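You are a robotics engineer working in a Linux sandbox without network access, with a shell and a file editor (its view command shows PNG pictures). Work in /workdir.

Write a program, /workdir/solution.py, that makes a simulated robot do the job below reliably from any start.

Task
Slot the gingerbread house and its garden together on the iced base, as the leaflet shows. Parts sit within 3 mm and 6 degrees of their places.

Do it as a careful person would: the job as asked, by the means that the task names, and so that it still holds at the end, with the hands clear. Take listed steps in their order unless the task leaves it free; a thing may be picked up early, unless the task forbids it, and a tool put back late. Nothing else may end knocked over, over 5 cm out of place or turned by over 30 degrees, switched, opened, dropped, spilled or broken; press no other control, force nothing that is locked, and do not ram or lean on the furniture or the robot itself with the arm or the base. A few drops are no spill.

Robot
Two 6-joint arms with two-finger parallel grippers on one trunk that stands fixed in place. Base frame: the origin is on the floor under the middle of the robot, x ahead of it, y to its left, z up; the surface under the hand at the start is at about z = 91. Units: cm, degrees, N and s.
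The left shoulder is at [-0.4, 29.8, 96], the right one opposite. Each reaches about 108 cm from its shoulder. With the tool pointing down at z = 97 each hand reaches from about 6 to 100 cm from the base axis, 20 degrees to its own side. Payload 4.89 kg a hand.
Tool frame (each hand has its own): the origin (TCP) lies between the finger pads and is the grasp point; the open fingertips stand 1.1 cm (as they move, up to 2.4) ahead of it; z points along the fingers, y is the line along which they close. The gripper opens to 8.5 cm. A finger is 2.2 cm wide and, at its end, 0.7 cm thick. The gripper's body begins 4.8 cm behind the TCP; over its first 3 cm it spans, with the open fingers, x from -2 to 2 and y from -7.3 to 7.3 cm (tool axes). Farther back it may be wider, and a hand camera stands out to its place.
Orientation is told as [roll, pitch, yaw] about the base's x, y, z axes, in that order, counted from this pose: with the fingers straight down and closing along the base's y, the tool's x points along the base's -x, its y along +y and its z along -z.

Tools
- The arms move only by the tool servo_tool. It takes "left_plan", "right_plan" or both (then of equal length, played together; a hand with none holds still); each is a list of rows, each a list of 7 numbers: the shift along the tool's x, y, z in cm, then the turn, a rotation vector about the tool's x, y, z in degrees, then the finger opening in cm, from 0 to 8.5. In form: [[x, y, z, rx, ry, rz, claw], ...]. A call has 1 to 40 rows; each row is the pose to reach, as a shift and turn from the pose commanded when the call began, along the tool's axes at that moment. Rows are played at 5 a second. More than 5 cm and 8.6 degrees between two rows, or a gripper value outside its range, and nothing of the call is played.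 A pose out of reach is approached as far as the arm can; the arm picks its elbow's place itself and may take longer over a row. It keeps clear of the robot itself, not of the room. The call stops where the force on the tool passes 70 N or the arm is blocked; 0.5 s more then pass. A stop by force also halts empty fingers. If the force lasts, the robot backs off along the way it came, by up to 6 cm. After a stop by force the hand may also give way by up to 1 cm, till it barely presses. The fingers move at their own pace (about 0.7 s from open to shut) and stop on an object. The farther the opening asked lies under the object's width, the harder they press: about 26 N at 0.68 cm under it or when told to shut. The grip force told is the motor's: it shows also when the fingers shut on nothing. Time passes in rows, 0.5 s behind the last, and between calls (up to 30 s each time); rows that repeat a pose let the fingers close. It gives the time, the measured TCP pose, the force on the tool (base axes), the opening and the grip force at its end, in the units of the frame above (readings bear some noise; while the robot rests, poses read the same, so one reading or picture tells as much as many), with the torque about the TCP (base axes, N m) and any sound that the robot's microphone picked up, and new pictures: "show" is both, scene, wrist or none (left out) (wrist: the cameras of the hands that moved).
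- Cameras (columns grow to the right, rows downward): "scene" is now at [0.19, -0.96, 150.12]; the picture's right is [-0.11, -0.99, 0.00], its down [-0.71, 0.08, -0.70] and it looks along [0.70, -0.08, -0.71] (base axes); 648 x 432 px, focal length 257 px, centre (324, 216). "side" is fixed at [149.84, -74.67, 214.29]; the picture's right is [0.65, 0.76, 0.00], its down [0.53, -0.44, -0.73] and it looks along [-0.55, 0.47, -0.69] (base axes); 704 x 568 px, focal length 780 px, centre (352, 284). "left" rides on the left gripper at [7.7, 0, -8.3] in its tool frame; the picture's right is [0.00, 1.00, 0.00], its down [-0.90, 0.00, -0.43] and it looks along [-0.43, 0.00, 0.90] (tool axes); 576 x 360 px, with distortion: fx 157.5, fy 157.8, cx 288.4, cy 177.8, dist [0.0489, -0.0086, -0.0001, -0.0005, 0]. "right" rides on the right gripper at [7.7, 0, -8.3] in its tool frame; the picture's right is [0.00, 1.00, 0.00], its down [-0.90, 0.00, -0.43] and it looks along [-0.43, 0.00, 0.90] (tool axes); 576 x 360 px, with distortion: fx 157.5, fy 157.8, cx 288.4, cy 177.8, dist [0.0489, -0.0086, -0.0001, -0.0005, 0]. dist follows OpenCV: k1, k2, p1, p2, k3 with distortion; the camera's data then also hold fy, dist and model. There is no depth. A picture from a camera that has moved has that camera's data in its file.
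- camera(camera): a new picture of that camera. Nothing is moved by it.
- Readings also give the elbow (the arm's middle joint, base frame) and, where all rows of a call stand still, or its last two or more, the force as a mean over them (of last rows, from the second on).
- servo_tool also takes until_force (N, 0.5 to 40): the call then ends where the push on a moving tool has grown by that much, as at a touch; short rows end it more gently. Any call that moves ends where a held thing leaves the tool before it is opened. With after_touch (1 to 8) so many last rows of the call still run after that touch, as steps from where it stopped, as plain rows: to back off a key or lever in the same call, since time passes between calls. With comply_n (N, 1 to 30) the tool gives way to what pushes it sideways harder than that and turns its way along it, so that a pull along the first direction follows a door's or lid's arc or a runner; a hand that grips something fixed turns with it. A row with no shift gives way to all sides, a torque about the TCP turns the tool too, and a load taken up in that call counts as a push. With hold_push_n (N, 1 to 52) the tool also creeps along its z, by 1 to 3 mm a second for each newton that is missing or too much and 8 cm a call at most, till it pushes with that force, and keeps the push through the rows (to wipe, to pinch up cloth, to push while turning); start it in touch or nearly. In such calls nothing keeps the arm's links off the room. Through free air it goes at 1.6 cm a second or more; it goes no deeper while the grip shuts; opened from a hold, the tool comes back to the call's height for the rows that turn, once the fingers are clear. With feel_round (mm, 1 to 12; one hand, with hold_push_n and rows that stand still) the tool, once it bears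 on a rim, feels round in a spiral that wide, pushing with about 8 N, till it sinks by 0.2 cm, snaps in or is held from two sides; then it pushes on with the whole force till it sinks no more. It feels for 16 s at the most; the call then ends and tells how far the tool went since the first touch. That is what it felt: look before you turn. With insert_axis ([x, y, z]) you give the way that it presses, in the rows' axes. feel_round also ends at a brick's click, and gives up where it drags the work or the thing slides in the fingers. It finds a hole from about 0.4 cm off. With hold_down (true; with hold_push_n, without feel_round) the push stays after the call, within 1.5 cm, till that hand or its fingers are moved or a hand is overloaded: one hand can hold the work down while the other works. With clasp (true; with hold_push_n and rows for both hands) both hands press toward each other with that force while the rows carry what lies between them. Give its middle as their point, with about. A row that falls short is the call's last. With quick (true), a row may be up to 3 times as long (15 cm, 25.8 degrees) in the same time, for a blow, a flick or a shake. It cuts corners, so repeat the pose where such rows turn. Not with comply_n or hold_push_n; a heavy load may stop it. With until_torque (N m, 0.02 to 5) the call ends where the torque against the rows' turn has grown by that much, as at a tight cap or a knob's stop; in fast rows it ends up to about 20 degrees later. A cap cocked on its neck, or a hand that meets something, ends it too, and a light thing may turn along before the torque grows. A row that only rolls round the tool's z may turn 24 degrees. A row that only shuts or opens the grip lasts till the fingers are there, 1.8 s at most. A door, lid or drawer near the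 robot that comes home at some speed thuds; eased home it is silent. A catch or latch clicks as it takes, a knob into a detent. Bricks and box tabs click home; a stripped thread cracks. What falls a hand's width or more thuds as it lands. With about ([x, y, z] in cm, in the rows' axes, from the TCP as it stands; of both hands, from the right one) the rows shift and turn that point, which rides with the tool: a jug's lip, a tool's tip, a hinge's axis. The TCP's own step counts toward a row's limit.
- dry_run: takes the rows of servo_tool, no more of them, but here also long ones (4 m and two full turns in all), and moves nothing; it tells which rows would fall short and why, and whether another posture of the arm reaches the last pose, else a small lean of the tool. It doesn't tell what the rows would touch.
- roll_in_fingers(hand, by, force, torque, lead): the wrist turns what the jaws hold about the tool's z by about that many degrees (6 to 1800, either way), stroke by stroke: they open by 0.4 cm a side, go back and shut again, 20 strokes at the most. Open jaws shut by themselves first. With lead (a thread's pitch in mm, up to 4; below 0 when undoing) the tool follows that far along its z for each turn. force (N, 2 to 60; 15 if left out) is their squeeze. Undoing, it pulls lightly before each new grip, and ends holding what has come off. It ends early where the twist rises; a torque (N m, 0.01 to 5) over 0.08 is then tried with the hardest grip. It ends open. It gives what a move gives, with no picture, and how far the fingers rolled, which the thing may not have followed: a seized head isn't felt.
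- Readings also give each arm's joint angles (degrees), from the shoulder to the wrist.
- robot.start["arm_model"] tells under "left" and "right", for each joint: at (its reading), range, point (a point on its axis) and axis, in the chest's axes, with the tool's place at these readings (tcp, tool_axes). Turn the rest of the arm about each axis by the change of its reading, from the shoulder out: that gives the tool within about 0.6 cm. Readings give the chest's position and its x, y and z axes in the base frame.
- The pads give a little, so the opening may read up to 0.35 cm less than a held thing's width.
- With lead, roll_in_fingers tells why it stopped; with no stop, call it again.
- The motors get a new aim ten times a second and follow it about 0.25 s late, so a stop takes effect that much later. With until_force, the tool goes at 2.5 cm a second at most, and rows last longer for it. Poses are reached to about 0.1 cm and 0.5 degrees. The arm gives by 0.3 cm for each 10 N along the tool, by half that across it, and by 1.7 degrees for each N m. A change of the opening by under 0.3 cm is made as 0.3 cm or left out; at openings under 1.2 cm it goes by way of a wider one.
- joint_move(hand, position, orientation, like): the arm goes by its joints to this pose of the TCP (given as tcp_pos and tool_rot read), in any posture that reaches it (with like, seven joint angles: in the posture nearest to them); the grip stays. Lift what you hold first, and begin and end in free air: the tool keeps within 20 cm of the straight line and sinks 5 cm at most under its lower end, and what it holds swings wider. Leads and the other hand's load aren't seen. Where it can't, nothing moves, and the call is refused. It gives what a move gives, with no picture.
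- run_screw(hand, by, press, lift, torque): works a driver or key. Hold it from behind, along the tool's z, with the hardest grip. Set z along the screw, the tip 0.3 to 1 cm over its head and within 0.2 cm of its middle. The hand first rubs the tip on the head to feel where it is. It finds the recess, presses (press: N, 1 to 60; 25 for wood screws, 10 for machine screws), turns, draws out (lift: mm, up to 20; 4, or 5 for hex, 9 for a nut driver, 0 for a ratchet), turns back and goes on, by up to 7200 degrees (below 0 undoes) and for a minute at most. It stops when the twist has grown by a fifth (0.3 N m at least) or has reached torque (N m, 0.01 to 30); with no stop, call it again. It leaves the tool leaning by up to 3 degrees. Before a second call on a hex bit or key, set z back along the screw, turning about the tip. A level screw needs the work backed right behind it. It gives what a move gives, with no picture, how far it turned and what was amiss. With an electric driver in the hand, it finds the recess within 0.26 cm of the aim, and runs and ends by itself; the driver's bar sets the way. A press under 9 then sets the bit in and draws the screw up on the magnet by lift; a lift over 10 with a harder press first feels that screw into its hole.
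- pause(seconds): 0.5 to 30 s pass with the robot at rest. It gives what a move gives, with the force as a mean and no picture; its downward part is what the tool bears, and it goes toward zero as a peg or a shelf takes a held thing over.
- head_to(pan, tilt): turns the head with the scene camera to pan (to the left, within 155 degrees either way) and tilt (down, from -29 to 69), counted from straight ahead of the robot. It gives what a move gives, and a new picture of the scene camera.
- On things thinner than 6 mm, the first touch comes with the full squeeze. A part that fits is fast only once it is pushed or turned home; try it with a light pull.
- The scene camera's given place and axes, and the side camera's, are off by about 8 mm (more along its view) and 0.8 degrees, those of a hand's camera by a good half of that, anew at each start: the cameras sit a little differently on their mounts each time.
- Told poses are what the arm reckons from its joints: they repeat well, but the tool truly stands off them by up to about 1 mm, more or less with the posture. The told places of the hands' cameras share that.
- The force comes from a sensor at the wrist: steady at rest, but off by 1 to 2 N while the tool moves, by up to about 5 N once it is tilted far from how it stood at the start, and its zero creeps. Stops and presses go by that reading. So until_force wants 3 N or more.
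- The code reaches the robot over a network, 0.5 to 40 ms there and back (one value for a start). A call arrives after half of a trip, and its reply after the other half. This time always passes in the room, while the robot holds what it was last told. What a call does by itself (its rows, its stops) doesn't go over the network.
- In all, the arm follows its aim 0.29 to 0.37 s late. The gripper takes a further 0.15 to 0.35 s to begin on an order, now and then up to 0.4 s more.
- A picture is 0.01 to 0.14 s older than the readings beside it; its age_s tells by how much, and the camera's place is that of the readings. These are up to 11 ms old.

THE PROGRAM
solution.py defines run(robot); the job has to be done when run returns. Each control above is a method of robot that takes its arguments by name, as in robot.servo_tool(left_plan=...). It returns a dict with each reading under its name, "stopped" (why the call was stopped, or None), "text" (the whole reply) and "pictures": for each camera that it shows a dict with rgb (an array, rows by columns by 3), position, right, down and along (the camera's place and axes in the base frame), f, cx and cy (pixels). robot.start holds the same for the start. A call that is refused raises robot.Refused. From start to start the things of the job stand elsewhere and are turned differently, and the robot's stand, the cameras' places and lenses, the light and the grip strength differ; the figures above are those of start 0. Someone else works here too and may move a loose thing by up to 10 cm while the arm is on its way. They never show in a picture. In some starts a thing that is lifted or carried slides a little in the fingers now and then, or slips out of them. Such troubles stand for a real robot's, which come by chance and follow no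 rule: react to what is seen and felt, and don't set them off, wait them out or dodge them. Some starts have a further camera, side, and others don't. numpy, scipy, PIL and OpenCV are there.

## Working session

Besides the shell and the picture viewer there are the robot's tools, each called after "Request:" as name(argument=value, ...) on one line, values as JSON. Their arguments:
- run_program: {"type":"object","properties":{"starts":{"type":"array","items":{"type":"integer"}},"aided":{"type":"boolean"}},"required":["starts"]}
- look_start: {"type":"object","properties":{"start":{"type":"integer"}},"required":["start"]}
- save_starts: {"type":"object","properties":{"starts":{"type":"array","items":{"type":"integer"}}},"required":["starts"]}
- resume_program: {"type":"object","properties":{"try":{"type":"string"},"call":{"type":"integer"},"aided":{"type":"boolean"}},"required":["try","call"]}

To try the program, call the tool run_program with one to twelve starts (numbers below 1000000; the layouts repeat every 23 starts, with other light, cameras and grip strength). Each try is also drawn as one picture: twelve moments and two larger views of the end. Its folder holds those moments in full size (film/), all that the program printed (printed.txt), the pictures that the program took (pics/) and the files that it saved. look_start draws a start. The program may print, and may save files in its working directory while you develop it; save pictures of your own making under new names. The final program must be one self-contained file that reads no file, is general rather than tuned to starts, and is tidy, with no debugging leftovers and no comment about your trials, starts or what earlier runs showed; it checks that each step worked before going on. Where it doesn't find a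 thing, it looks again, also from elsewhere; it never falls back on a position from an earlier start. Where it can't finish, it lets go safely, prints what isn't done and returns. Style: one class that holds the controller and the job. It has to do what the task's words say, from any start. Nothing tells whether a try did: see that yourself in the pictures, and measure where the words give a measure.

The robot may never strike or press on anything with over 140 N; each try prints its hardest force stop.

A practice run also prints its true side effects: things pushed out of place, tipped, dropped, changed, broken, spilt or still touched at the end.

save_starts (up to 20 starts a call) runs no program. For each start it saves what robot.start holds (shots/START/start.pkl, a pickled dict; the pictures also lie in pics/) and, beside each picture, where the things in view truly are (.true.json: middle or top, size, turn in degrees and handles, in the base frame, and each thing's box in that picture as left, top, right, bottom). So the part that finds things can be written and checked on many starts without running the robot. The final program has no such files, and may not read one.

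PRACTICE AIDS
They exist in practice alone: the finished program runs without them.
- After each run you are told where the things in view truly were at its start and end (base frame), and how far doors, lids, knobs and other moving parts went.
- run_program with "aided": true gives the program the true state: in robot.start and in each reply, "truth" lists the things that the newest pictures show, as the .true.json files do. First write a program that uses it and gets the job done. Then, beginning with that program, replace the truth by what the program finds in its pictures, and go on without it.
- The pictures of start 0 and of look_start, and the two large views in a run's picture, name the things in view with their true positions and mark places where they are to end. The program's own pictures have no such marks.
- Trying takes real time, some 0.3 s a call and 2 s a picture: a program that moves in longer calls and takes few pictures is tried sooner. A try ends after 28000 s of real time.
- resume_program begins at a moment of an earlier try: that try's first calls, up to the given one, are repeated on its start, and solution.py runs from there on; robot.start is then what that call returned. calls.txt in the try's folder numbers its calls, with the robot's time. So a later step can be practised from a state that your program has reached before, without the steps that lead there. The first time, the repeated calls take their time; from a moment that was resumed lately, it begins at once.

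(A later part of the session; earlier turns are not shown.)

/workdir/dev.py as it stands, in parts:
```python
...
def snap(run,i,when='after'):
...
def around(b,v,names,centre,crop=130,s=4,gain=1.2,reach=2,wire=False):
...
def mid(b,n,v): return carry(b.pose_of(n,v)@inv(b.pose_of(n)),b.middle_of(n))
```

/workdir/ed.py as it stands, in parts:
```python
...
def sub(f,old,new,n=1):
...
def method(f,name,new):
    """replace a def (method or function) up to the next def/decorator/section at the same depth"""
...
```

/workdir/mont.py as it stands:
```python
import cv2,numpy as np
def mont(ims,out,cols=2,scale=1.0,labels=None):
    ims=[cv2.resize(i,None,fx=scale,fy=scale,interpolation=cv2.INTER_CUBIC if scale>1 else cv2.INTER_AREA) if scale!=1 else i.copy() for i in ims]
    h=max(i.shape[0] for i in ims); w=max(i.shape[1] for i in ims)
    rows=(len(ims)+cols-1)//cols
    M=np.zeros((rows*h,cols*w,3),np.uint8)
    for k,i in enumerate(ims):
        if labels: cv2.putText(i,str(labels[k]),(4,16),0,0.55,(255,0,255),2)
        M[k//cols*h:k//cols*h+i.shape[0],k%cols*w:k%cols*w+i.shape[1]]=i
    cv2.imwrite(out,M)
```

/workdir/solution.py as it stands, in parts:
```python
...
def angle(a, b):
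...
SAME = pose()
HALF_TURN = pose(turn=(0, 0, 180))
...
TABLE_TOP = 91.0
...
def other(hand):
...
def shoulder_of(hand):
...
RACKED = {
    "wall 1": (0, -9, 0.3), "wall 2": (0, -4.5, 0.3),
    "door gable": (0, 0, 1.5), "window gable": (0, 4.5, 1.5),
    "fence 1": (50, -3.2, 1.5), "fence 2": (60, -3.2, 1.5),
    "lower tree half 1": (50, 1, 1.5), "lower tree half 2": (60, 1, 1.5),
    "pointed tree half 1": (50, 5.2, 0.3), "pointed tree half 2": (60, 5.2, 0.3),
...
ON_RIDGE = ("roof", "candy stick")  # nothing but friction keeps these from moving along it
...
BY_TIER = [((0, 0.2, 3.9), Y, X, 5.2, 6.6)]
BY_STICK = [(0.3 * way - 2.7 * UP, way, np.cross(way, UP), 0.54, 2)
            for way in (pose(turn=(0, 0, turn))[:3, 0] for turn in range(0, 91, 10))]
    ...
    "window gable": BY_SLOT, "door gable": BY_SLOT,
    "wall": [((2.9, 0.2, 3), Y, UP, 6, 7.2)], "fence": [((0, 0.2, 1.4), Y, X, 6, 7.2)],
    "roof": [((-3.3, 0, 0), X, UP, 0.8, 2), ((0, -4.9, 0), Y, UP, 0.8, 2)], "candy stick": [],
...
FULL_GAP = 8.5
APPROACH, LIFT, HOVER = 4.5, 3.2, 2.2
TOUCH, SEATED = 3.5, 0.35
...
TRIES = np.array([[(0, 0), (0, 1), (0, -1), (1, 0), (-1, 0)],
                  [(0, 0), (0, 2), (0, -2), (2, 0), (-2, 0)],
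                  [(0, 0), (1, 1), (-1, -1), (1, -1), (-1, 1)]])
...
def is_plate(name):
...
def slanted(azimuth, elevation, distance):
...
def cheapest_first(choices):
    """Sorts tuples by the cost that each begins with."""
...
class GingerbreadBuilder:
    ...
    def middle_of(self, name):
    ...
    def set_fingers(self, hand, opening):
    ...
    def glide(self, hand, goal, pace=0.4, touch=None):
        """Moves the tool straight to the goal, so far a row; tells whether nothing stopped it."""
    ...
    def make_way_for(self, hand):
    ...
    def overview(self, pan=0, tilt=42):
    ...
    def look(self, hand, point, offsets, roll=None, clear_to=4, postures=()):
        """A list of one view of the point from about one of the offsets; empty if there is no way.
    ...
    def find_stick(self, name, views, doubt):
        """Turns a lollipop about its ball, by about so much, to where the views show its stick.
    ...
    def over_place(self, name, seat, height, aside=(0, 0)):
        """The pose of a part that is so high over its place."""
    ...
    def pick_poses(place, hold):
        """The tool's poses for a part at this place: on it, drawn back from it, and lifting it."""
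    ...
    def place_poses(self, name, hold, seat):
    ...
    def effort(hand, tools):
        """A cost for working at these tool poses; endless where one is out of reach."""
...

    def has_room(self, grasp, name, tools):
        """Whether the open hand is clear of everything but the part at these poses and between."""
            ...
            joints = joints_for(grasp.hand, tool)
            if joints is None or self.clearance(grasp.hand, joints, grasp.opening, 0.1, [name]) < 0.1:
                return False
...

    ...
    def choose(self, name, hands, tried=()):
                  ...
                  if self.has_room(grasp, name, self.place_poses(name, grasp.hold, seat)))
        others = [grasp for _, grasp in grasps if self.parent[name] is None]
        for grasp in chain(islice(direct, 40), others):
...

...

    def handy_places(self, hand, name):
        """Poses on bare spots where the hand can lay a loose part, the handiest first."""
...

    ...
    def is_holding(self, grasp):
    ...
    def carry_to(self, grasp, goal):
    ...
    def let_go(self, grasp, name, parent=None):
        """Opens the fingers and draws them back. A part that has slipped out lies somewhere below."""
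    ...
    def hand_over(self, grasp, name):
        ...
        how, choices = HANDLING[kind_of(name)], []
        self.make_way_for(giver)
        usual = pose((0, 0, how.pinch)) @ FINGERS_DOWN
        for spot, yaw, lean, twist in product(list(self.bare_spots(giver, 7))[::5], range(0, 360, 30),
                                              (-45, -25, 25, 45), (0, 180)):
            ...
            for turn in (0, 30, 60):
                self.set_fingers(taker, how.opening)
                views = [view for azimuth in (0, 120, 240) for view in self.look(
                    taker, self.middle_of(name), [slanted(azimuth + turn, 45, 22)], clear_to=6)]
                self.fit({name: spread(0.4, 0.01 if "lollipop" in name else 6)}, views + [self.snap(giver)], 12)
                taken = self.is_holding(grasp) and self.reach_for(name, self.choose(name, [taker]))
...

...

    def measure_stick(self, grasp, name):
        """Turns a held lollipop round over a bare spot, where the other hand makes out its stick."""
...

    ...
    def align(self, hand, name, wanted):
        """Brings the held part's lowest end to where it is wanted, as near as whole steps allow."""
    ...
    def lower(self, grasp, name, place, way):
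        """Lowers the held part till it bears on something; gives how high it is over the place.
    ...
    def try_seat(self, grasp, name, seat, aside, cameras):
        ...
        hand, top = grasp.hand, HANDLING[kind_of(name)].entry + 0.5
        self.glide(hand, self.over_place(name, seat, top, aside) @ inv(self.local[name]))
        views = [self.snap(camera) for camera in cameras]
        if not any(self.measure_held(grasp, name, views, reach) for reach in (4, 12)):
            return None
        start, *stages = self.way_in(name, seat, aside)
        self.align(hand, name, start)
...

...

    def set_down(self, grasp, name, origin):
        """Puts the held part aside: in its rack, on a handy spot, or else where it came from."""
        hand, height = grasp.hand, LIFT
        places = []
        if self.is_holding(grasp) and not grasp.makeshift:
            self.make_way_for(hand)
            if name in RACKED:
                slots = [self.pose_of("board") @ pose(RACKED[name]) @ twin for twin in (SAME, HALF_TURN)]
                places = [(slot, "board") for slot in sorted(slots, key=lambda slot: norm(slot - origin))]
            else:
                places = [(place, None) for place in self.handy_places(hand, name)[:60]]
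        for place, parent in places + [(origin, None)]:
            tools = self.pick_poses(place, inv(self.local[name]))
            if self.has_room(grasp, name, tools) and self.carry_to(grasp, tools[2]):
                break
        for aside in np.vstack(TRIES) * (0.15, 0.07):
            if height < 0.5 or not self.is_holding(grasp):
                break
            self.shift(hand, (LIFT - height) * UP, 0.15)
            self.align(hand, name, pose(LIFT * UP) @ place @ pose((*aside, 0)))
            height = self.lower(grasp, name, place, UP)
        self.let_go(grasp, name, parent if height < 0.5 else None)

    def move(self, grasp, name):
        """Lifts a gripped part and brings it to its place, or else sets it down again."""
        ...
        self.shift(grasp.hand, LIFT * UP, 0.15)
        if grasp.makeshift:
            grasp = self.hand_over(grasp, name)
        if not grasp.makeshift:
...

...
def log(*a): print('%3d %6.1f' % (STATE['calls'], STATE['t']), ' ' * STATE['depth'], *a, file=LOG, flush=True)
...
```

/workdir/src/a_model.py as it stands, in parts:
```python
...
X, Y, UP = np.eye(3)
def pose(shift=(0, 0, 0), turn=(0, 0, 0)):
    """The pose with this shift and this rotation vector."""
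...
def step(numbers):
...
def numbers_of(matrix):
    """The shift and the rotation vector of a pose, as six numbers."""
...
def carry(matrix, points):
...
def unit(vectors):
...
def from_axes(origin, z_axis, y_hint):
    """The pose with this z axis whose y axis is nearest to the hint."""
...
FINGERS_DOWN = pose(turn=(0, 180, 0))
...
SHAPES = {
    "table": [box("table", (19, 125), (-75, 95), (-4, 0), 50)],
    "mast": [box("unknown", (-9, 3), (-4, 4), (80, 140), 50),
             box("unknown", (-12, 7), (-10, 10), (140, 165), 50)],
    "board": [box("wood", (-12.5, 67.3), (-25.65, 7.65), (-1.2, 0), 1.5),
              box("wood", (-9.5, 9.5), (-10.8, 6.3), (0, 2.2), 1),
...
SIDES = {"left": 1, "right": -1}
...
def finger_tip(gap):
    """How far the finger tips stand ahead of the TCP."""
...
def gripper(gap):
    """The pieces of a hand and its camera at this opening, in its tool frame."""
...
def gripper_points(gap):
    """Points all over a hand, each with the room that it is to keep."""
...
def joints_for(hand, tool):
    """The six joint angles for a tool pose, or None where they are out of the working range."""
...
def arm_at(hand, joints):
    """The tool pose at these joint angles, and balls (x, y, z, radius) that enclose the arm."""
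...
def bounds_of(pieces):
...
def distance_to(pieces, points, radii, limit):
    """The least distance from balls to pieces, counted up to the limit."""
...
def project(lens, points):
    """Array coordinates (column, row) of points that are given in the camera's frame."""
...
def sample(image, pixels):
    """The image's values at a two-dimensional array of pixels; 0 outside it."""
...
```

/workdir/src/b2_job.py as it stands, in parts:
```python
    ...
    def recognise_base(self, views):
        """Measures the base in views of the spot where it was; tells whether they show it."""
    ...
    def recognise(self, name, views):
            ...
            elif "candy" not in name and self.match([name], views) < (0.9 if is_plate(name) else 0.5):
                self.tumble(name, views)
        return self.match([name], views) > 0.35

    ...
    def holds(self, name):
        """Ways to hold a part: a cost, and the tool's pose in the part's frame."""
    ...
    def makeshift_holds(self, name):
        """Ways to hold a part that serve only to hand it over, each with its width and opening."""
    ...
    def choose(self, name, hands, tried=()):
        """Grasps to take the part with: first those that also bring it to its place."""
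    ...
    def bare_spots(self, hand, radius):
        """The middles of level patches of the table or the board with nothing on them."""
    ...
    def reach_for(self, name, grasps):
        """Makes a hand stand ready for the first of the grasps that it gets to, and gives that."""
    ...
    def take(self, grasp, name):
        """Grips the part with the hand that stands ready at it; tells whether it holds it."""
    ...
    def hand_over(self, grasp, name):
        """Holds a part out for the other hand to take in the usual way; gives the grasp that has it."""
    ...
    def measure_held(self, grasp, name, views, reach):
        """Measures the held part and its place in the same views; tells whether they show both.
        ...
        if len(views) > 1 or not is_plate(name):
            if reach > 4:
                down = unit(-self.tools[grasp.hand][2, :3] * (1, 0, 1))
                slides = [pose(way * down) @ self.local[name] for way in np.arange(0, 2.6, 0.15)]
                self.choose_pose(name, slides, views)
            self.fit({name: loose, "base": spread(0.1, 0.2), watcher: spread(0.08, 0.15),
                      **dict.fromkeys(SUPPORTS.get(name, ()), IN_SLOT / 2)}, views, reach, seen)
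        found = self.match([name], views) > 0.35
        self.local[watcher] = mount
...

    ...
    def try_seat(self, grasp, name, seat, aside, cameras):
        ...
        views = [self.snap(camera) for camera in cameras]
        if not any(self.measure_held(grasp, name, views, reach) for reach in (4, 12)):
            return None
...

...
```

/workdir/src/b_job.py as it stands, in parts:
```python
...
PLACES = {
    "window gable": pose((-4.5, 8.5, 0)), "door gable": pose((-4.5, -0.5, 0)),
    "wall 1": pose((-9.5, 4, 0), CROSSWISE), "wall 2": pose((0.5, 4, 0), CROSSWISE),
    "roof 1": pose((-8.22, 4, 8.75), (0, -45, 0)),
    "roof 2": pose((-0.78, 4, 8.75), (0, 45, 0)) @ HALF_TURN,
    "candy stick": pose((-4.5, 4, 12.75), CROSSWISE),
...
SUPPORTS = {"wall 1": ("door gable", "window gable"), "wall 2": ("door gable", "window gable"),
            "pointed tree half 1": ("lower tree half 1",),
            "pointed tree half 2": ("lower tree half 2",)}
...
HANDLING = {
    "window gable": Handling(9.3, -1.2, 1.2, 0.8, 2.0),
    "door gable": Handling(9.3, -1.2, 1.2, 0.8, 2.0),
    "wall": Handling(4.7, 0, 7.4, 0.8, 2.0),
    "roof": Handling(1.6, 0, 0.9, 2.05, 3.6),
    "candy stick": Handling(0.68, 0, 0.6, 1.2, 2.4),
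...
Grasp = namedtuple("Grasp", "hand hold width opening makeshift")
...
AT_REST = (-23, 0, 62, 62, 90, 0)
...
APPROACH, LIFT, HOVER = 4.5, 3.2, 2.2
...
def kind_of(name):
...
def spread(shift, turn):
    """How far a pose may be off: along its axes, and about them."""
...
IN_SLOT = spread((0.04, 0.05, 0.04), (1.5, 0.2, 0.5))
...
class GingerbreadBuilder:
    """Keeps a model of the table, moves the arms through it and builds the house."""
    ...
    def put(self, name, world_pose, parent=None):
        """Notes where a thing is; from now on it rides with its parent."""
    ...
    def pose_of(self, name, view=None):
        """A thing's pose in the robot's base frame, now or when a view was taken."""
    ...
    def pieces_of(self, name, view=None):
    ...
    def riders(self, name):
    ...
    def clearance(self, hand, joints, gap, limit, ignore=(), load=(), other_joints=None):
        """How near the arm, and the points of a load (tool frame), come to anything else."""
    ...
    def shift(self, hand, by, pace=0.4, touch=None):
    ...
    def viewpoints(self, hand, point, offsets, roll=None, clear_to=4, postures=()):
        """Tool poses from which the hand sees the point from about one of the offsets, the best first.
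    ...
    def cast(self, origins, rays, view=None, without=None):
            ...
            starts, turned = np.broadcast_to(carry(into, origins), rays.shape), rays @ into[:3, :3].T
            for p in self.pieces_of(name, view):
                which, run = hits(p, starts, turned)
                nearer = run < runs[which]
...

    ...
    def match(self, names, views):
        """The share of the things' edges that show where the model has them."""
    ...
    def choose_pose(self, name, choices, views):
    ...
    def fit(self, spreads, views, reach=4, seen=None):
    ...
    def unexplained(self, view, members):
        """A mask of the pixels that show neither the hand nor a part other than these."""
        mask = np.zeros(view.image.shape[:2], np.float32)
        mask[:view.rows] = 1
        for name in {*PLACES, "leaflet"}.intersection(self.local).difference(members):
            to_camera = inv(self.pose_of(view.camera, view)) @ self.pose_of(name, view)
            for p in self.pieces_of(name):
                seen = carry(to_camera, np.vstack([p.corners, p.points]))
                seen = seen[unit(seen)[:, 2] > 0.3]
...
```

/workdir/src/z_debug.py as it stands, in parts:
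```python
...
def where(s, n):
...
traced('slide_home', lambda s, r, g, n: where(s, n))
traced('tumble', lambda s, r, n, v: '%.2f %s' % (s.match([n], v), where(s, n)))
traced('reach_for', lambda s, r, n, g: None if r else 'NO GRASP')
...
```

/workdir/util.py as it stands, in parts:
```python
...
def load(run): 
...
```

View /workdir/pics/a.png

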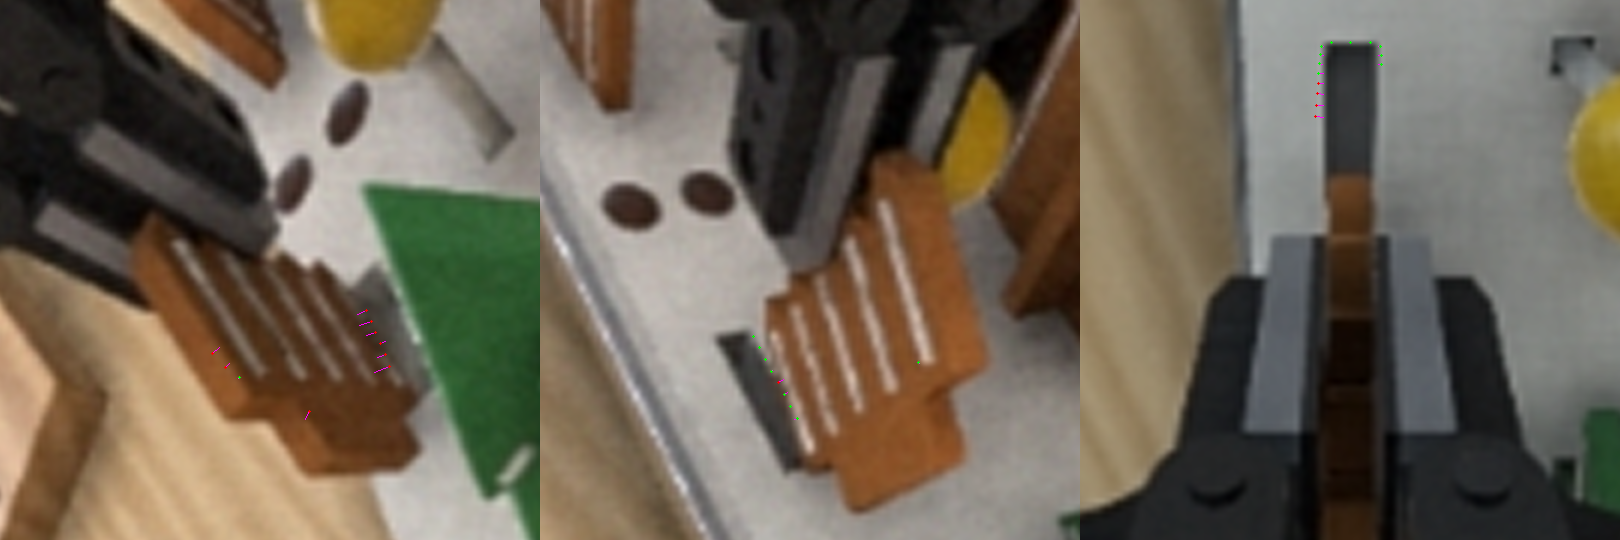

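```bash
cd /workdir; cat > e5.py <<'E'
from ed import *
sub('b2_job','''            if reach > 4:
                down = unit(-self.tools[grasp.hand][2, :3] * (1, 0, 1))
                slides = [pose(way * down) @ self.local[name] for way in np.arange(0, 2.6, 0.15)]
                self.choose_pose(name, slides, views)
''','')
method('b_job','tumble','''
    def tumble(self, name, views, doubt):
        """Tries a part in many poses about the one it has, and leaves it in the one that fits best.

        The doubt tells how far it may be off, along its parent's axes and about them.
        """
        chance, centre = np.random.default_rng(0), np.mean(bounds_of(self.pieces_of(name)), axis=0)
        probes, sights = self.probes(name, [name]), self.sights(views, [name])

        def scores(turns, middles):
            total = np.zeros(len(turns))
            for (colour, points, weight), (view, maps, mask) in product(probes, sights):
                to_camera = inv(self.pose_of(view.camera, view)) @ self.pose_of(self.parent[name], view)
                seen = carry(to_camera, middles[:, None] + (points - centre) @ turns.transpose(0, 2, 1))
                shown = np.where(mask > 0, maps[colour], 0.3).astype(np.float32)
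                total += weight * sample(shown, project(view.lens, seen)).sum(1)
            return total

        def varied(turns, middles, count, size):
            moves = chance.normal(size=(len(turns), count, 6)) * size * (np.arange(count) > 0)[:, None]
            turning = Rotation.from_rotvec(moves[..., 3:].reshape(-1, 3), degrees=True).as_matrix()
            return turning @ np.repeat(turns, count, 0), (middles[:, None] + moves[..., :3]).reshape(-1, 3)

        found = [self.local[name]]
        turns, middles = varied(found[0][None, :3, :3], carry(found[0], [centre]), 1500, doubt)
        for round_, scale in enumerate(np.geomspace(1.5, 0.1, 16)):
            keep = np.argsort(-scores(turns, middles))[:max(400 >> round_, 40)]
            count = 1600 // len(keep)
            turns, middles = varied(turns[keep], middles[keep], count, scale * np.minimum(doubt, spread(1, 9)))
            best = scores(turns, middles).reshape(-1, count).argmax(1) + count * np.arange(len(keep))
            turns, middles = turns[best], middles[best]
        for k in np.argsort(-scores(turns, middles))[:8]:
            self.local[name] = from_axes(middles[k], turns[k][:, 2], turns[k][:, 1]) @ pose(-centre)
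            self.fit({name: np.minimum(doubt, spread(0.5, 5))}, views, 7)
            found.append(self.local[name])
        self.choose_pose(name, found, views)
''')
sub('b_job','''for name in {*PLACES, "leaflet"}.intersection(self.local).difference(members):''','''for name in [*SIDES, *{*PLACES, "leaflet"}.intersection(self.local).difference(members)]:''')
sub('b_job','''            for p in self.pieces_of(name):
                seen = carry(to_camera, np.vstack''','''            for p in self.pieces_of(name, view):
                seen = carry(to_camera, np.vstack''')
sub('b_job','show neither the hand nor','show neither a hand nor')
sub('b2_job','self.tumble(name, views)','self.tumble(name, views, spread(1.2, 120))')
sub('b2_job','''            self.fit({name: loose, "base": spread(0.1, 0.2), watcher: spread(0.08, 0.15),
                      **dict.fromkeys(SUPPORTS.get(name, ()), IN_SLOT / 2)}, views, reach, seen)
''','''            spreads = {name: loose, "base": spread(0.1, 0.2), watcher: spread(0.08, 0.15),
                       **dict.fromkeys(SUPPORTS.get(name, ()), IN_SLOT / 2)}
            self.fit(spreads, views, reach, seen)
            if self.match([name], views) < 0.45:
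                self.local[watcher] = mount
                self.tumble(name, views, 3.5 * loose)
                self.fit(spreads, views, 4, seen)
''')
sub('b2_job','if not any(self.measure_held(grasp, name, views, reach) for reach in (4, 12)):','if not self.measure_held(grasp, name, views, 4):')
sub('z_debug',"lambda s, r, n, v: '%.2f %s' % (s.match([n], v)","lambda s, r, n, v, d: '%.2f %s' % (s.match([n], v)")
E
python3 e5.py; cat > t31.py <<'E'
from dev import *
ims=[]
for run,i in (('030_start11',178),('030_start11',180),('030_start11',186)):
    b,V,S=snap(run,i,'before'); n=S['args'][-1]; h=b.parent[n]
    hold=inv(b.local[n]); g=Grasp(h,hold,.8,2,False); t=time.time()
    print(b.measure_held(g,n,V,12),numbers_of(b.local[n]@hold),np.array([b.match([n],[v]) for v in V]),round(time.time()-t,1))
E
python3 t31.py; grep -h measure_held runs/030*/log.txt | grep -v lolli | grep True | sed 's/.*measure_held[^ ]* \(.*\) True.*\] \(\[.*\]\).*/\1 \2/' | python3 -c "
import sys,re,collections,numpy as np
d=collections.defaultdict(list)
for l in sys.stdin:
    n,v=l.split(' ['); d[n.rstrip(' 12')].append(np.mean(eval('['+v)))
for n,v in d.items(): print(n,np.percentile(v,[0,25,50,100]).round(2))"
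```

```text
False [ 0.  0. -0. -0. -0.  0.] [0.11 0.13 0.05] 7.1
False [ 0.  0. -0. -0. -0.  0.] [0.2  0.18 0.05] 6.8
False [ 0.  0. -0. -0. -0.  0.] [0.13 0.16 0.05] 7.2
window gable [0.67 0.7  0.76 0.86]
door gable [0.72 0.74 0.75 0.84]
wall [0.41 0.55 0.63 0.84]
roof [0.55 0.69 0.77 0.87]
candy stick [0.49 0.62 0.69 0.78]
lower tree half [0.51 0.62 0.64 0.76]
pointed tree half [0.53 0.58 0.64 0.81]
fence [0.62 0.64 0.69 0.9 ]
```

```bash
cd /workdir; cat > t31.py <<'E'
from dev import *
b,V,S=snap('030_start11',178,'before'); n=S['args'][-1]; h=b.parent[n]
L=b.local[n]; b.recognise_base(V)
b.tumble(n,V,3.5*spread((0.3, 0.001, 0.3), (0.01, 3, 0.01)))
print(numbers_of(b.local[n]@inv(L)),np.array([b.match([n],[v]) for v in V]))
ims=[around(b,v,[n],mid(b,n,v),90,5,wire=True) for v in V]
for (v,maps,mask) in b.sights(V,[n]):
    v.image=np.dstack([maps['ginger']*255,mask*90,mask*0]).astype(np.float32)
    ims.append(around(b,v,[],mid(b,n,v),90,5,gain=1))
mont(ims,'pics/a.png',3,1,['']*6)
E
python3 t31.py
```

```text
[ -0.18   0.03   2.34   0.03 -67.44   0.13] [0.57 0.68 0.4 ]
```

View /workdir/pics/a.png

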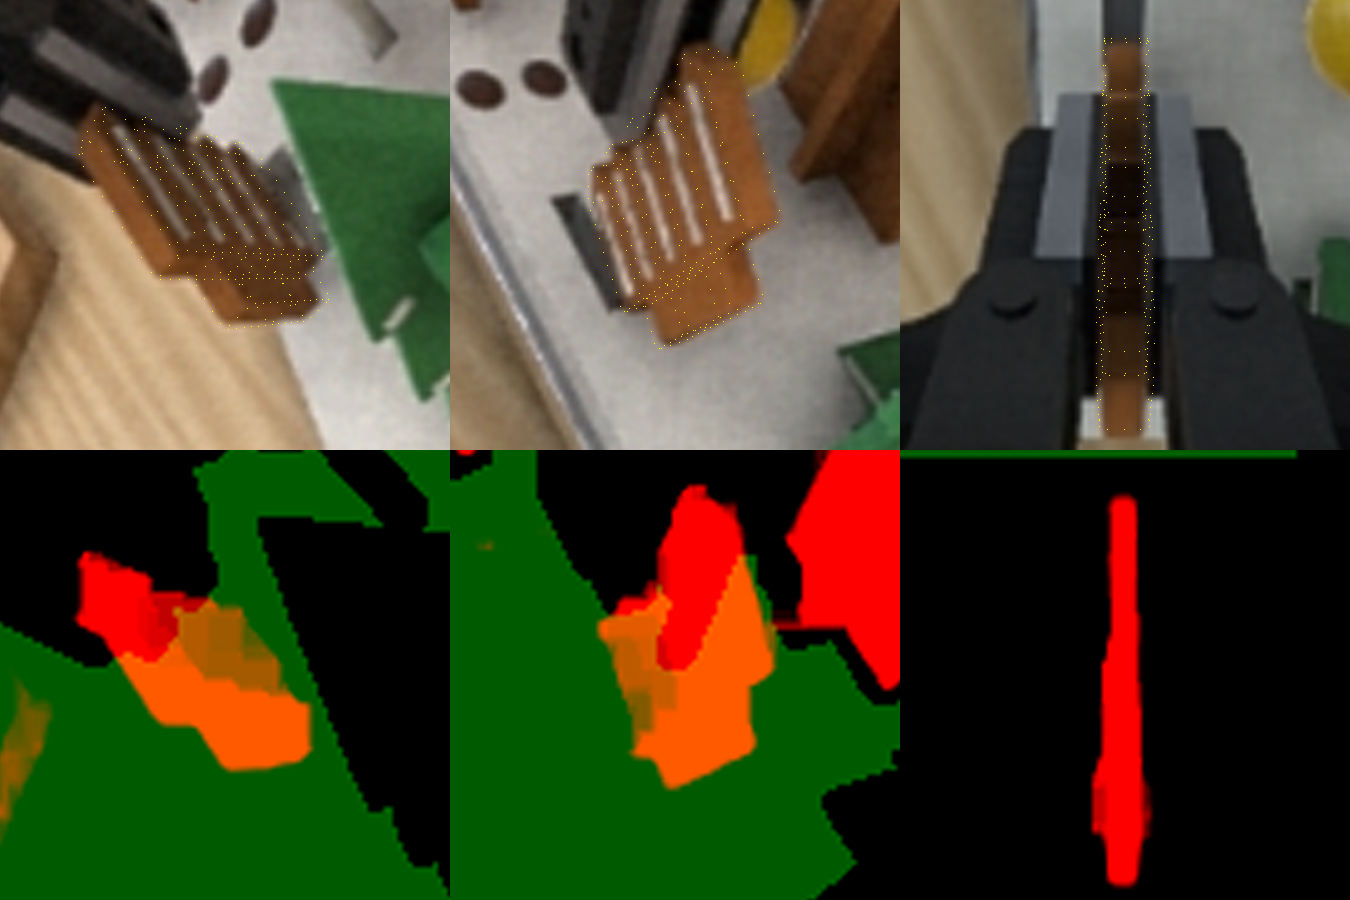

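```bash
cd /workdir; cat >> dev.py <<'E'
class Fake:
    """kinematic stand-in for planning tests"""
    class Refused(Exception): pass
    def __init__(s,start): s.start=start; s.calls=0
def fake(run,part):
    d=glob.glob(f'/workdir/runs/{run}')[0]
    calls,local,parent,tints,openings=pickle.load(open(d+'/states.pkl','rb'))[part]
    b=GingerbreadBuilder(Fake(start(int(d.split('start')[-1])))); b.local,b.parent,b.tints=dict(local),dict(parent),tints
    for h in SIDES: b.joints[h]=np.array(AT_REST,float); b.tools[h]=arm_at(h,AT_REST)[0]; b.gaps[h]=b.openings[h]=2
    def play(hand,rows,**o):
        T=b.tools[hand]@step(rows[-1]); j=joints_for(hand,T); b.robot.calls+=1
        if j is None: return {'stopped':'reach'}
        b.tools[hand]=T; b.joints[hand]=j; b.gaps[hand]=b.openings[hand]; b.grips[hand]=0
        for n in b.riders(hand): b.gaps[hand]=max(b.gaps[hand],b.width.get(hand,0)); b.grips[hand]=5
        return {'stopped':None}
    b.play=play; b.width={}; b.snap=lambda h:None; b.fit=lambda *a,**k:None; b.match=lambda *a:1
    def grip(g): b.width[g.hand]=b.gaps[g.hand]=g.width; b.openings[g.hand]=g.width-.2; b.grips[g.hand]=5; return True
    b.grip=grip
    return b
E
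cat > t32.py <<'E'
from dev import *
import itertools
run=sys.argv[1]
for n in sys.argv[2:]:
  for k in range(2):
    b=fake(run,n); rng=np.random.default_rng(k+len(n)); spots=list(b.bare_spots('left',9)); spot=spots[rng.integers(len(spots))]
    c=np.mean(bounds_of(SHAPES[kind_of(n)]),axis=0)
    b.put(n,pose(spot+.4*UP,(0,0,rng.uniform(0,360)))@pose(turn=(90,0,0))@pose(-c)); t=time.time()
    g=b.reach_for(n,b.choose(n,SIDES,[]))
    if not g: print(n,spot,'no grasp'); continue
    ok=b.take(g,n); b.shift(g.hand,LIFT*UP); t1=time.time()
    g2=b.hand_over(g,n)
    print(n,spot,g.hand,g.makeshift,ok,'->',g2.hand,b.tools['left'][:3,3],b.tools['left'][:3,2],b.tools['right'][:3,2],'%.0f %.0f s'%(t1-t,time.time()-t1),b.robot.calls,flush=True)
E
python3 t32.py 030_start9 "window gable" "wall 1" "lower tree half 1" "pointed tree half 2" "fence 1"
```

```text
window gable [57. 48. 91.] left True True -> right [ 68.69   1.58 110.32] [ 0.35 -0.61 -0.71] [-0.2   0.69 -0.7 ] 0 2 s 12
window gable [66. 48. 91.] left True True -> right [ 68.69  -1.42 110.32] [ 0.35 -0.61 -0.71] [-0.04  0.75 -0.66] 0 3 s 12
wall 1 [51. 51. 91.] no grasp
wall 1 [66. 54. 91.] left True True -> left [68.32 52.25 96.27] [ 0. -0. -1.] [ 0.  0. -1.] 0 1 s 4
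lower tree half 1 [60. 54. 91.] no grasp
lower tree half 1 [66. 48. 91.] left True True -> right [ 42.47  27.16 110.64] [-0.61 -0.35 -0.71] [ 0.61  0.35 -0.71] 0 2 s 12
pointed tree half 2 [54. 57. 91.] no grasp
pointed tree half 2 [66. 48. 91.] left True True -> left [ 32.92 -27.65 105.89] [ 0.61 -0.35 -0.71] [-0.16  0.33 -0.93] 0 4 s 17
fence 1 [66. 57. 91.] no grasp
fence 1 [60. 54. 91.] no grasp
```

```bash
cd /workdir; cat > t33.py <<'E'
from dev import *
def pts_clear(n,mk,usual,op_t):
    hold,width,opening=mk
    P=gripper_points(round(opening,1)); T=inv(usual)@hold
    a=distance_to(gripper(op_t),carry(T,P[:,:3]),P[:,3],5)
    P=gripper_points(op_t)
    return a,distance_to(gripper(round(width,1)),carry(inv(T),P[:,:3]),P[:,3],5)
b=fake('030_start9','wall 1')
for n in ('window gable','wall 1','lower tree half 1','pointed tree half 1','fence 1','roof 1','red lollipop'):
    how=HANDLING[kind_of(n)]; usual=pose((0,0,how.pinch))@FINGERS_DOWN@pose((0,0,.95-finger_tip(how.width)))
    print(n,[tuple(np.round(pts_clear(n,mk,usual,how.opening),1).tolist()) for mk in list(b.makeshift_holds(n))[:8]])
E
python3 t33.py
```

```text
window gable [(2.5, 2.7), (2.5, 2.7), (2.5, 2.7), (2.5, 2.7), (2.5, 2.7), (2.5, 2.7), (2.5, 2.7), (2.5, 2.7)]
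wall 1 [(-0.1, -0.2), (-0.1, -0.2), (-0.1, -0.2), (-0.1, -0.2), (-0.1, -0.2), (-0.1, -0.2), (-0.1, -0.2), (-0.1, -0.2)]
lower tree half 1 [(2.0, 1.5), (2.0, 1.5), (2.0, 1.5), (2.0, 1.5), (2.0, 1.5), (2.0, 1.5), (2.0, 1.5), (2.0, 1.5)]
pointed tree half 1 [(2.3, 2.5), (2.3, 2.5), (2.3, 2.5), (2.3, 2.5), (2.3, 2.5), (2.3, 2.5), (2.3, 2.5), (2.3, 2.5)]
fence 1 [(2.0, 1.8), (2.0, 1.8), (2.0, 1.8), (2.0, 1.8), (2.0, 1.8), (2.0, 1.8), (2.0, 1.8), (2.0, 1.8)]
roof 1 [(2.2, 2.2), (2.2, 2.2), (2.2, 2.2), (2.2, 2.2), (2.2, 2.2), (2.2, 2.2), (2.2, 2.2), (2.2, 2.2)]
red lollipop [(0.7, 0.8), (0.7, 0.8), (0.7, 0.8), (0.7, 0.8), (0.7, 0.8), (0.7, 0.8), (0.7, 0.8), (0.7, 0.8)]
```

```bash
cd /workdir; cat > t34.py <<'E'
from dev import *
b,V,S=snap('030_start5',105); n='red lollipop'
for h in SIDES: b.joints[h]=np.array(AT_REST,float); b.tools[h]=arm_at(h,AT_REST)[0]
print(carry(inv(b.pose_of('board')),b.pose_of(n)[:3,3]), inv(b.pose_of('board'))[:3,:3]@-b.pose_of(n)[:3,2])
H=list(b.holds(n))
for op in (3.6,3.0):
  for dx in (0,.4,-.4):
    for dz in (0,-.4):
      c=[]
      for cost,hold in H:
        T=b.pose_of(n)@hold@pose((dx,0,dz)); j=joints_for('right',T)
        if j is not None: c.append(b.clearance('right',j,op,1,[n]))
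      print(op,dx,dz,np.sort(c)[-3:],(np.array(c)>=.1).sum())
E
python3 t34.py
```

```text
[ 47.72 -10.56   1.21] [-0.75 -0.65 -0.14]
3.6 0 0 [-0.34 -0.34 -0.27] 0
3.6 0 -0.4 [-0.2  -0.2  -0.01] 0
3.6 0.4 0 [-0.23 -0.16 -0.11] 0
3.6 0.4 -0.4 [-0.15 -0.11  0.  ] 0
3.6 -0.4 0 [-0.23 -0.16 -0.11] 0
3.6 -0.4 -0.4 [-0.15 -0.11 -0.03] 0
3.0 0 0 [-0.39 -0.39 -0.26] 0
3.0 0 -0.4 [-0.24 -0.24  0.06] 0
3.0 0.4 0 [-0.17 -0.07 -0.06] 0
3.0 0.4 -0.4 [-0.06 -0.05  0.08] 0
3.0 -0.4 0 [-0.17 -0.07 -0.06] 0
3.0 -0.4 -0.4 [-0.06 -0.05 -0.03] 0
```

```bash
cd /workdir; cat > e6.py <<'E'
from ed import *
sub('b_job','"wall": [((2.9, 0.2, 3)','"wall": [((3.4, 0.2, 3)')
sub('b_job','np.cross(way, UP), 0.54, 2)','np.cross(way, UP), 0.65, 2)')
sub('b_job','APPROACH, LIFT, HOVER = 4.5, 3.2, 2.2','APPROACH, LIFT, HOVER = 4.5, 3.2, 3.0')
sub('b2_job','self.tumble(name, views, 3.5 * loose)','self.tumble(name, views, loose * spread(3.5, 10))')
sub('b2_job','''            if self.match([name], views) < 0.45:
                self.local[watcher] = mount
''','''            if self.match([name], views) < 0.45:
                self.local.update({name: before, watcher: mount})
''')
sub('b2_job','others = [grasp for _, grasp in grasps if self.parent[name] is None]','others = [grasp for _, grasp in grasps if self.parent[name] not in ("board", "base")]')
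sub('b2_job','def has_room(self, grasp, name, tools):','def has_room(self, grasp, name, tools, margin=0.1):')
sub('b2_job','self.clearance(grasp.hand, joints, grasp.opening, 0.1, [name]) < 0.1:','self.clearance(grasp.hand, joints, grasp.opening, margin, [name]) < margin:')
method('b2_job','handy_places','''
    def handy_places(self, grasp, name):
        """Poses on bare spots where the hand can lay its part, the handiest first."""
        tilt = 80 if "lollipop" in name else 90 if grasp.makeshift else 0
        corners = carry(self.local[name], np.vstack([p.corners for p in self.pieces_of(name)]))
        attitudes = []
        for lean in range(-60, 61):
            tool = pose(turn=(0, lean, 0)) @ FINGERS_DOWN
            tool = pose(-carry(tool, corners)[:, 2].min() * UP) @ tool
            touches = carry(tool, gripper_points(grasp.opening)[:, :3])[:, 2].min() < 0.1
            miss = abs(angle((tool @ self.local[name])[:3, 2], UP) - tilt)
            attitudes.append((miss + abs(lean) / 50 + 90 * touches, tool))
        attitude, choices = cheapest_first(attitudes)[0][1], []
        for spot, yaw in product(self.bare_spots(grasp.hand, 10 if "roof" in name else 8), range(0, 360, 30)):
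            tool = pose(spot, (0, 0, yaw)) @ attitude
            place = tool @ self.local[name]
            cost = (self.effort(grasp.hand, [tool]) + norm(spot - self.middle_of("base")) / 15
                    + angle(place[:3, 2], shoulder_of(grasp.hand) - spot) / 60)
            if np.isfinite(cost):
                choices.append((cost, place))
        return [place for _, place in cheapest_first(choices)[:60]]
''')
method('b2_job','set_down','''
    def set_down(self, grasp, name, origin):
        """Puts the held part aside: in its rack, on a handy spot, where it was, or straight below."""
        hand, places = grasp.hand, []
        if self.is_holding(grasp):
            self.make_way_for(hand)
            if name in RACKED and not grasp.makeshift:
                slots = [self.pose_of("board") @ pose(RACKED[name]) @ twin for twin in (SAME, HALF_TURN)]
                places = [(slot, "board") for slot in sorted(slots, key=lambda slot: norm(slot - origin))]
            places += [(place, None) for place in (*self.handy_places(grasp, name), origin)]
        for place, parent in places:
            tools = self.pick_poses(place, inv(self.local[name]))
            if self.has_room(grasp, name, tools) and self.carry_to(grasp, tools[2]):
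                break
        else:
            place, parent = pose((TABLE_TOP - self.middle_of(name)[2]) * UP) @ self.pose_of(name), None
        height = self.lower(grasp, name, place, UP)
        for aside in np.vstack(TRIES[:, 1:]) * (0.15, 0.07):
            if parent and height > 0.5 and self.is_holding(grasp):
                self.shift(hand, (LIFT - height) * UP, 0.15)
                self.align(hand, name, pose(LIFT * UP) @ place @ pose((*aside, 0)))
                height = self.lower(grasp, name, place, UP)
        self.let_go(grasp, name, parent if height < 0.5 else None)
''')
sub('b2_job','''        if grasp.makeshift:
            grasp = self.hand_over(grasp, name)''','''        if grasp.makeshift and "lollipop" not in name:
            grasp = self.hand_over(grasp, name)''')
sub('b2_job','''        self.make_way_for(giver)
''','''        self.make_way_for(giver)
        self.set_fingers(taker, how.opening)
''')
sub('b2_job','''                self.set_fingers(taker, how.opening)
                views =''','''                views =''')
sub('b2_job','self.fit({name: spread(0.4, 0.01 if "lollipop" in name else 6)}, views + [self.snap(giver)], 12)','''views.append(self.snap(giver))
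                self.fit({name: spread(0.4, 6)}, views, 12)
                if self.match([name], views) < 0.5:
                    self.tumble(name, views, spread(0.7, 30))''')
method('b2_job','measure_stick','''
    def show(self, grasp, spot):
        """Holds a part over a spot, in view of the other hand; gives tool poses that turn it round."""
        hand, watcher = grasp.hand, other(grasp.hand)
        postures = [np.r_[joints_for(hand, spot)[:5], roll] for roll in range(-150, 151, 60)]
        tools = [arm_at(hand, joints)[0] for joints in postures]
        sight = (spot[:3, 3] - UP, [slanted(turn, 35, 19) for turn in range(0, 360, 90)], None, 3, postures)
        if (all(self.clearance(hand, joints, grasp.opening, 2) >= 2 for joints in postures)
                and list(islice(self.viewpoints(watcher, *sight), 1))
                and self.carry_to(grasp, tools[0]) and self.look(watcher, *sight)):
            return tools
        return []

    def measure_stick(self, grasp, name):
        """Turns a held lollipop round over a bare spot, where the other hand makes out its stick."""
        hand, watcher = grasp.hand, other(grasp.hand)
        self.set_fingers(watcher, 2)
        spots = [pose(spot + 8 * UP, (0, 0, 90 * SIDES[hand])) @ FINGERS_DOWN
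                 for spot in self.bare_spots(hand, 7)]
        choices = [(self.effort(hand, [spot]) + norm(spot[:3, 3] - shoulder_of(watcher)) / 20
                    + norm(spot[:3, 3] - self.tools[hand][:3, 3]) / 60, spot) for spot in spots]
        tried, tools = [], []
        for cost, spot in cheapest_first(choices):
            if (not tools and np.isfinite(cost) and self.is_holding(grasp)
                    and all(norm(spot - earlier) > 5 for earlier in tried)):
                tried.append(spot)
                tools = self.show(grasp, spot)
        views = [self.snap(watcher) for tool in tools if self.carry_to(grasp, tool)] + [self.snap(hand)]
        mount, before = self.local[watcher + " camera"], self.local[name]
        self.fit({name: spread(0.3, 0.01), watcher + " camera": spread(0.1, 0.1)}, views, 7, [name])
        found = self.find_stick(name, views, 30) > 1
        self.local[watcher + " camera"] = mount
        if not found:
            self.local[name] = before
        return found
''')
sub('b2_job','''        self.glide(hand, self.over_place(name, seat, top, aside) @ inv(self.local[name]))
        views = [self.snap(camera) for camera in cameras]
        if not self.measure_held(grasp, name, views, 4):
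            return None
''','''
        def has_room():
            return self.has_room(grasp, name, self.place_poses(name, inv(self.local[name]), seat), -0.1)

        if not has_room():
            return None
        self.glide(hand, self.over_place(name, seat, top, aside) @ inv(self.local[name]), touch=2 * TOUCH)
        views = [self.snap(camera) for camera in cameras]
        if not (self.measure_held(grasp, name, views, 4) and has_room()):
            return None
''')
E
python3 e6.py; python3 t32.py 030_start9 "wall 1"  "pointed tree half 2"
cat > src/z_drop.py <<'E'
DROPPED = set(); RNG = np.random.default_rng(int(time.time()))
_play = GingerbreadBuilder.play
def play(self, hand, rows, **o):
    held = self.riders(hand)
    if held and held[0] in DROP and held[0] not in DROPPED and len(rows) > 12 and not o and norm(np.array(rows[-1][:3])) > 8:
        DROPPED.add(held[0]); k = int(RNG.integers(5, min(len(rows), 30))); op = self.openings[hand]
        _play(self, hand, rows[:k]); self.set_fingers(hand, op + 1.2); self.set_fingers(hand, op)
        log('DROP', held[0], self.middle_of(held[0]))
        return {'stopped': 'dropped'}
    return _play(self, hand, rows, **o)
GingerbreadBuilder.play = play
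_asm = GingerbreadBuilder.assemble; FAILED = []
def one(s, n):
    if n not in ONLY or any(x in FAILED for x in SUPPORTS.get(n, ())) or kind_of(n) in ON_RIDGE and any('wall' in x or 'gable' in x or 'roof' in x for x in FAILED): return True
    if not _asm(s, n): FAILED.append(n); print('failed', n)
    return True
GingerbreadBuilder.assemble = one
GingerbreadBuilder.inspect = lambda s: s.overview() and FAILED
ATTEMPTS = 4
DROP = ONLY = [n for n in PLACES if is_plate(n)]
E
./mk && cat src/z_drop.py >> solution.py
```

```text
wall 1 [51. 51. 91.] left True True -> left [52.88 48.17 96.27] [ 0. -0. -1.] [ 0.  0. -1.] 0 1 s 4
wall 1 [66. 54. 91.] left True True -> left [68.72 51.95 96.27] [-0. -0. -1.] [ 0.  0. -1.] 0 1 s 4
pointed tree half 2 [54. 57. 91.] no grasp
pointed tree half 2 [66. 48. 91.] left True True -> left [ 32.92 -27.65 105.89] [ 0.61 -0.35 -0.71] [-0.16  0.33 -0.93] 0 4 s 17
```

Request:
run_program(starts=[12,16])

```text
start 12: the program ran to its end; ended at 3089 s after 947 calls; force stops 0; side effects: none; picture: runs/031_start12/film.png
truly, at the start (base frame, cm): iced base middle [59.2, 13.2, 93.4], turned -81.0 degrees; window gable middle [69.5, 42.5, 99.1], turned -81.0 degrees; door gable middle [65.0, 41.9, 99.1], turned -81.0 degrees; gingerbread wall middle [60.6, 41.2, 95.5], turned -81.0 degrees; gingerbread roof middle [40.8, 35.6, 93.5], turned 87.0 degrees; gingerbread wall middle [56.1, 40.5, 95.5], turned -81.0 degrees; gingerbread roof middle [48.3, -11.4, 93.5], turned 112.0 degrees; candy stick middle [60.9, -14.4, 93.6], turned 9.0 degrees; lower tree half middle [73.4, -7.4, 96.9], turned -81.0 degrees; lower tree half middle [74.9, -17.3, 96.9], turned -81.0 degrees; pointed tree half middle [77.6,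 -6.8, 97.4], turned -81.0 degrees; pointed tree half middle [79.1, -16.7, 97.4], turned -81.0 degrees; gingerbread fence middle [69.3, -8.1, 94.8], turned -81.0 degrees; gingerbread fence middle [70.8, -18.0, 94.8], turned -81.0 degrees; red lollipop middle [64.0, -22.6, 93.0], turned 5.0 degrees; yellow lollipop middle [76.1, 3.7, 93.0], turned -94.0 degrees
truly, at the end (base frame, cm): iced base middle [56.9, 13.7, 93.4], turned -78.0 degrees; window gable middle [65.7, 43.5, 99.2], turned -78.0 degrees; door gable middle [55.5, 18.0, 100.0], turned 102.0 degrees; gingerbread wall middle [56.8, 41.8, 95.5], turned -78.0 degrees; gingerbread roof middle [37.4, 35.2, 93.5], turned 90.0 degrees; gingerbread wall middle [52.4, 40.9, 95.5], turned -78.0 degrees; gingerbread roof middle [47.3, -11.3, 93.5], turned 115.0 degrees; candy stick middle [60.1, -13.7, 93.6], turned 12.0 degrees; lower tree half middle [64.8, 5.7, 97.7], turned -78.0 degrees; lower tree half middle [48.0, 16.8, 95.0], turned -117.0 degrees; pointed tree half middle [61.3, -1.7, 93.7], turned 121.0 degrees; pointed tree half middle [78.3, -15.1, 97.4], turned -78.0 degrees; gingerbread fence middle [47.6, 21.0, 96.9], turned -92.0 degrees; gingerbread fence middle [48.2, 10.7, 95.7], turned -78.0 degrees; red lollipop middle [63.6, -21.8, 93.0], turned 8.0 degrees; yellow lollipop middle [74.3, 5.1, 93.0], turned -91.0 degrees
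failed window gable
failed lower tree half 2
failed pointed tree half 1
failed fence 1
Not done: window gable, lower tree half 2, pointed tree half 1, fence 1
cpu 265

start 16: the program ran to its end; ended at 3535 s after 1047 calls; force stops 0; side effects: none; picture: runs/031_start16/film.png
truly, at the start (base frame, cm): iced base middle [53.0, 13.6, 93.4], turned 2.0 degrees; window gable middle [77.7, 36.4, 99.1], turned -92.0 degrees; door gable middle [73.2, 36.5, 99.1], turned -92.0 degrees; gingerbread wall middle [68.7, 36.7, 95.5], turned -92.0 degrees; gingerbread roof middle [42.8, 38.6, 93.0], turned -16.0 degrees; gingerbread wall middle [64.2, 36.8, 95.5], turned -92.0 degrees; gingerbread roof middle [48.1, -20.3, 93.5], turned -50.0 degrees; candy stick middle [59.0, -18.1, 93.6], turned -2.0 degrees; lower tree half middle [72.6, -13.5, 96.9], turned -92.0 degrees; lower tree half middle [72.2, -23.5, 96.9], turned -92.0 degrees; pointed tree half middle [76.8, -13.6, 97.4], turned -92.0 degrees; pointed tree half middle [76.4, -23.6, 97.4], turned -92.0 degrees; gingerbread fence middle [68.4, -13.4, 94.8], turned -92.0 degrees; gingerbread fence middle [68.0, -23.4, 94.8], turned -92.0 degrees; red lollipop middle [75.7, -6.1, 93.0], turned 137.0 degrees; yellow lollipop middle [45.2, -2.0, 92.4], turned -64.0 degrees
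truly, at the end (base frame, cm): iced base middle [53.0, 13.6, 93.4], turned 2.0 degrees; window gable middle [48.2, 21.1, 100.0], turned 2.0 degrees; door gable middle [48.7, 13.0, 100.0], turned -178.0 degrees; gingerbread wall middle [38.2, -9.2, 91.3], turned -60.0 degrees; gingerbread roof middle [42.7, 38.6, 93.0], turned -16.0 degrees; gingerbread wall middle [56.8, 28.6, 93.8], turned 175.0 degrees; gingerbread roof middle [48.1, -20.3, 93.5], turned -50.0 degrees; candy stick middle [59.0, -18.1, 93.6], turned -2.0 degrees; lower tree half middle [74.5, 57.0, 91.4], turned -90.0 degrees; lower tree half middle [70.1, -0.1, 93.2], turned 62.0 degrees; pointed tree half middle [76.8, -13.6, 97.4], turned -92.0 degrees; pointed tree half middle [76.4, -23.6, 97.4], turned -92.0 degrees; gingerbread fence middle [43.2, 4.0, 95.7], turned 1.0 degrees; gingerbread fence middle [54.5, 4.4, 95.7], turned -178.0 degrees; red lollipop middle [75.7, -6.1, 93.0], turned 137.0 degrees; yellow lollipop middle [45.2, -2.0, 92.4], turned -64.0 degrees
failed wall 1
failed wall 2
failed lower tree half 1
failed lower tree half 2
Not done: wall 1, wall 2, lower tree half 1, lower tree half 2
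cpu 277
```

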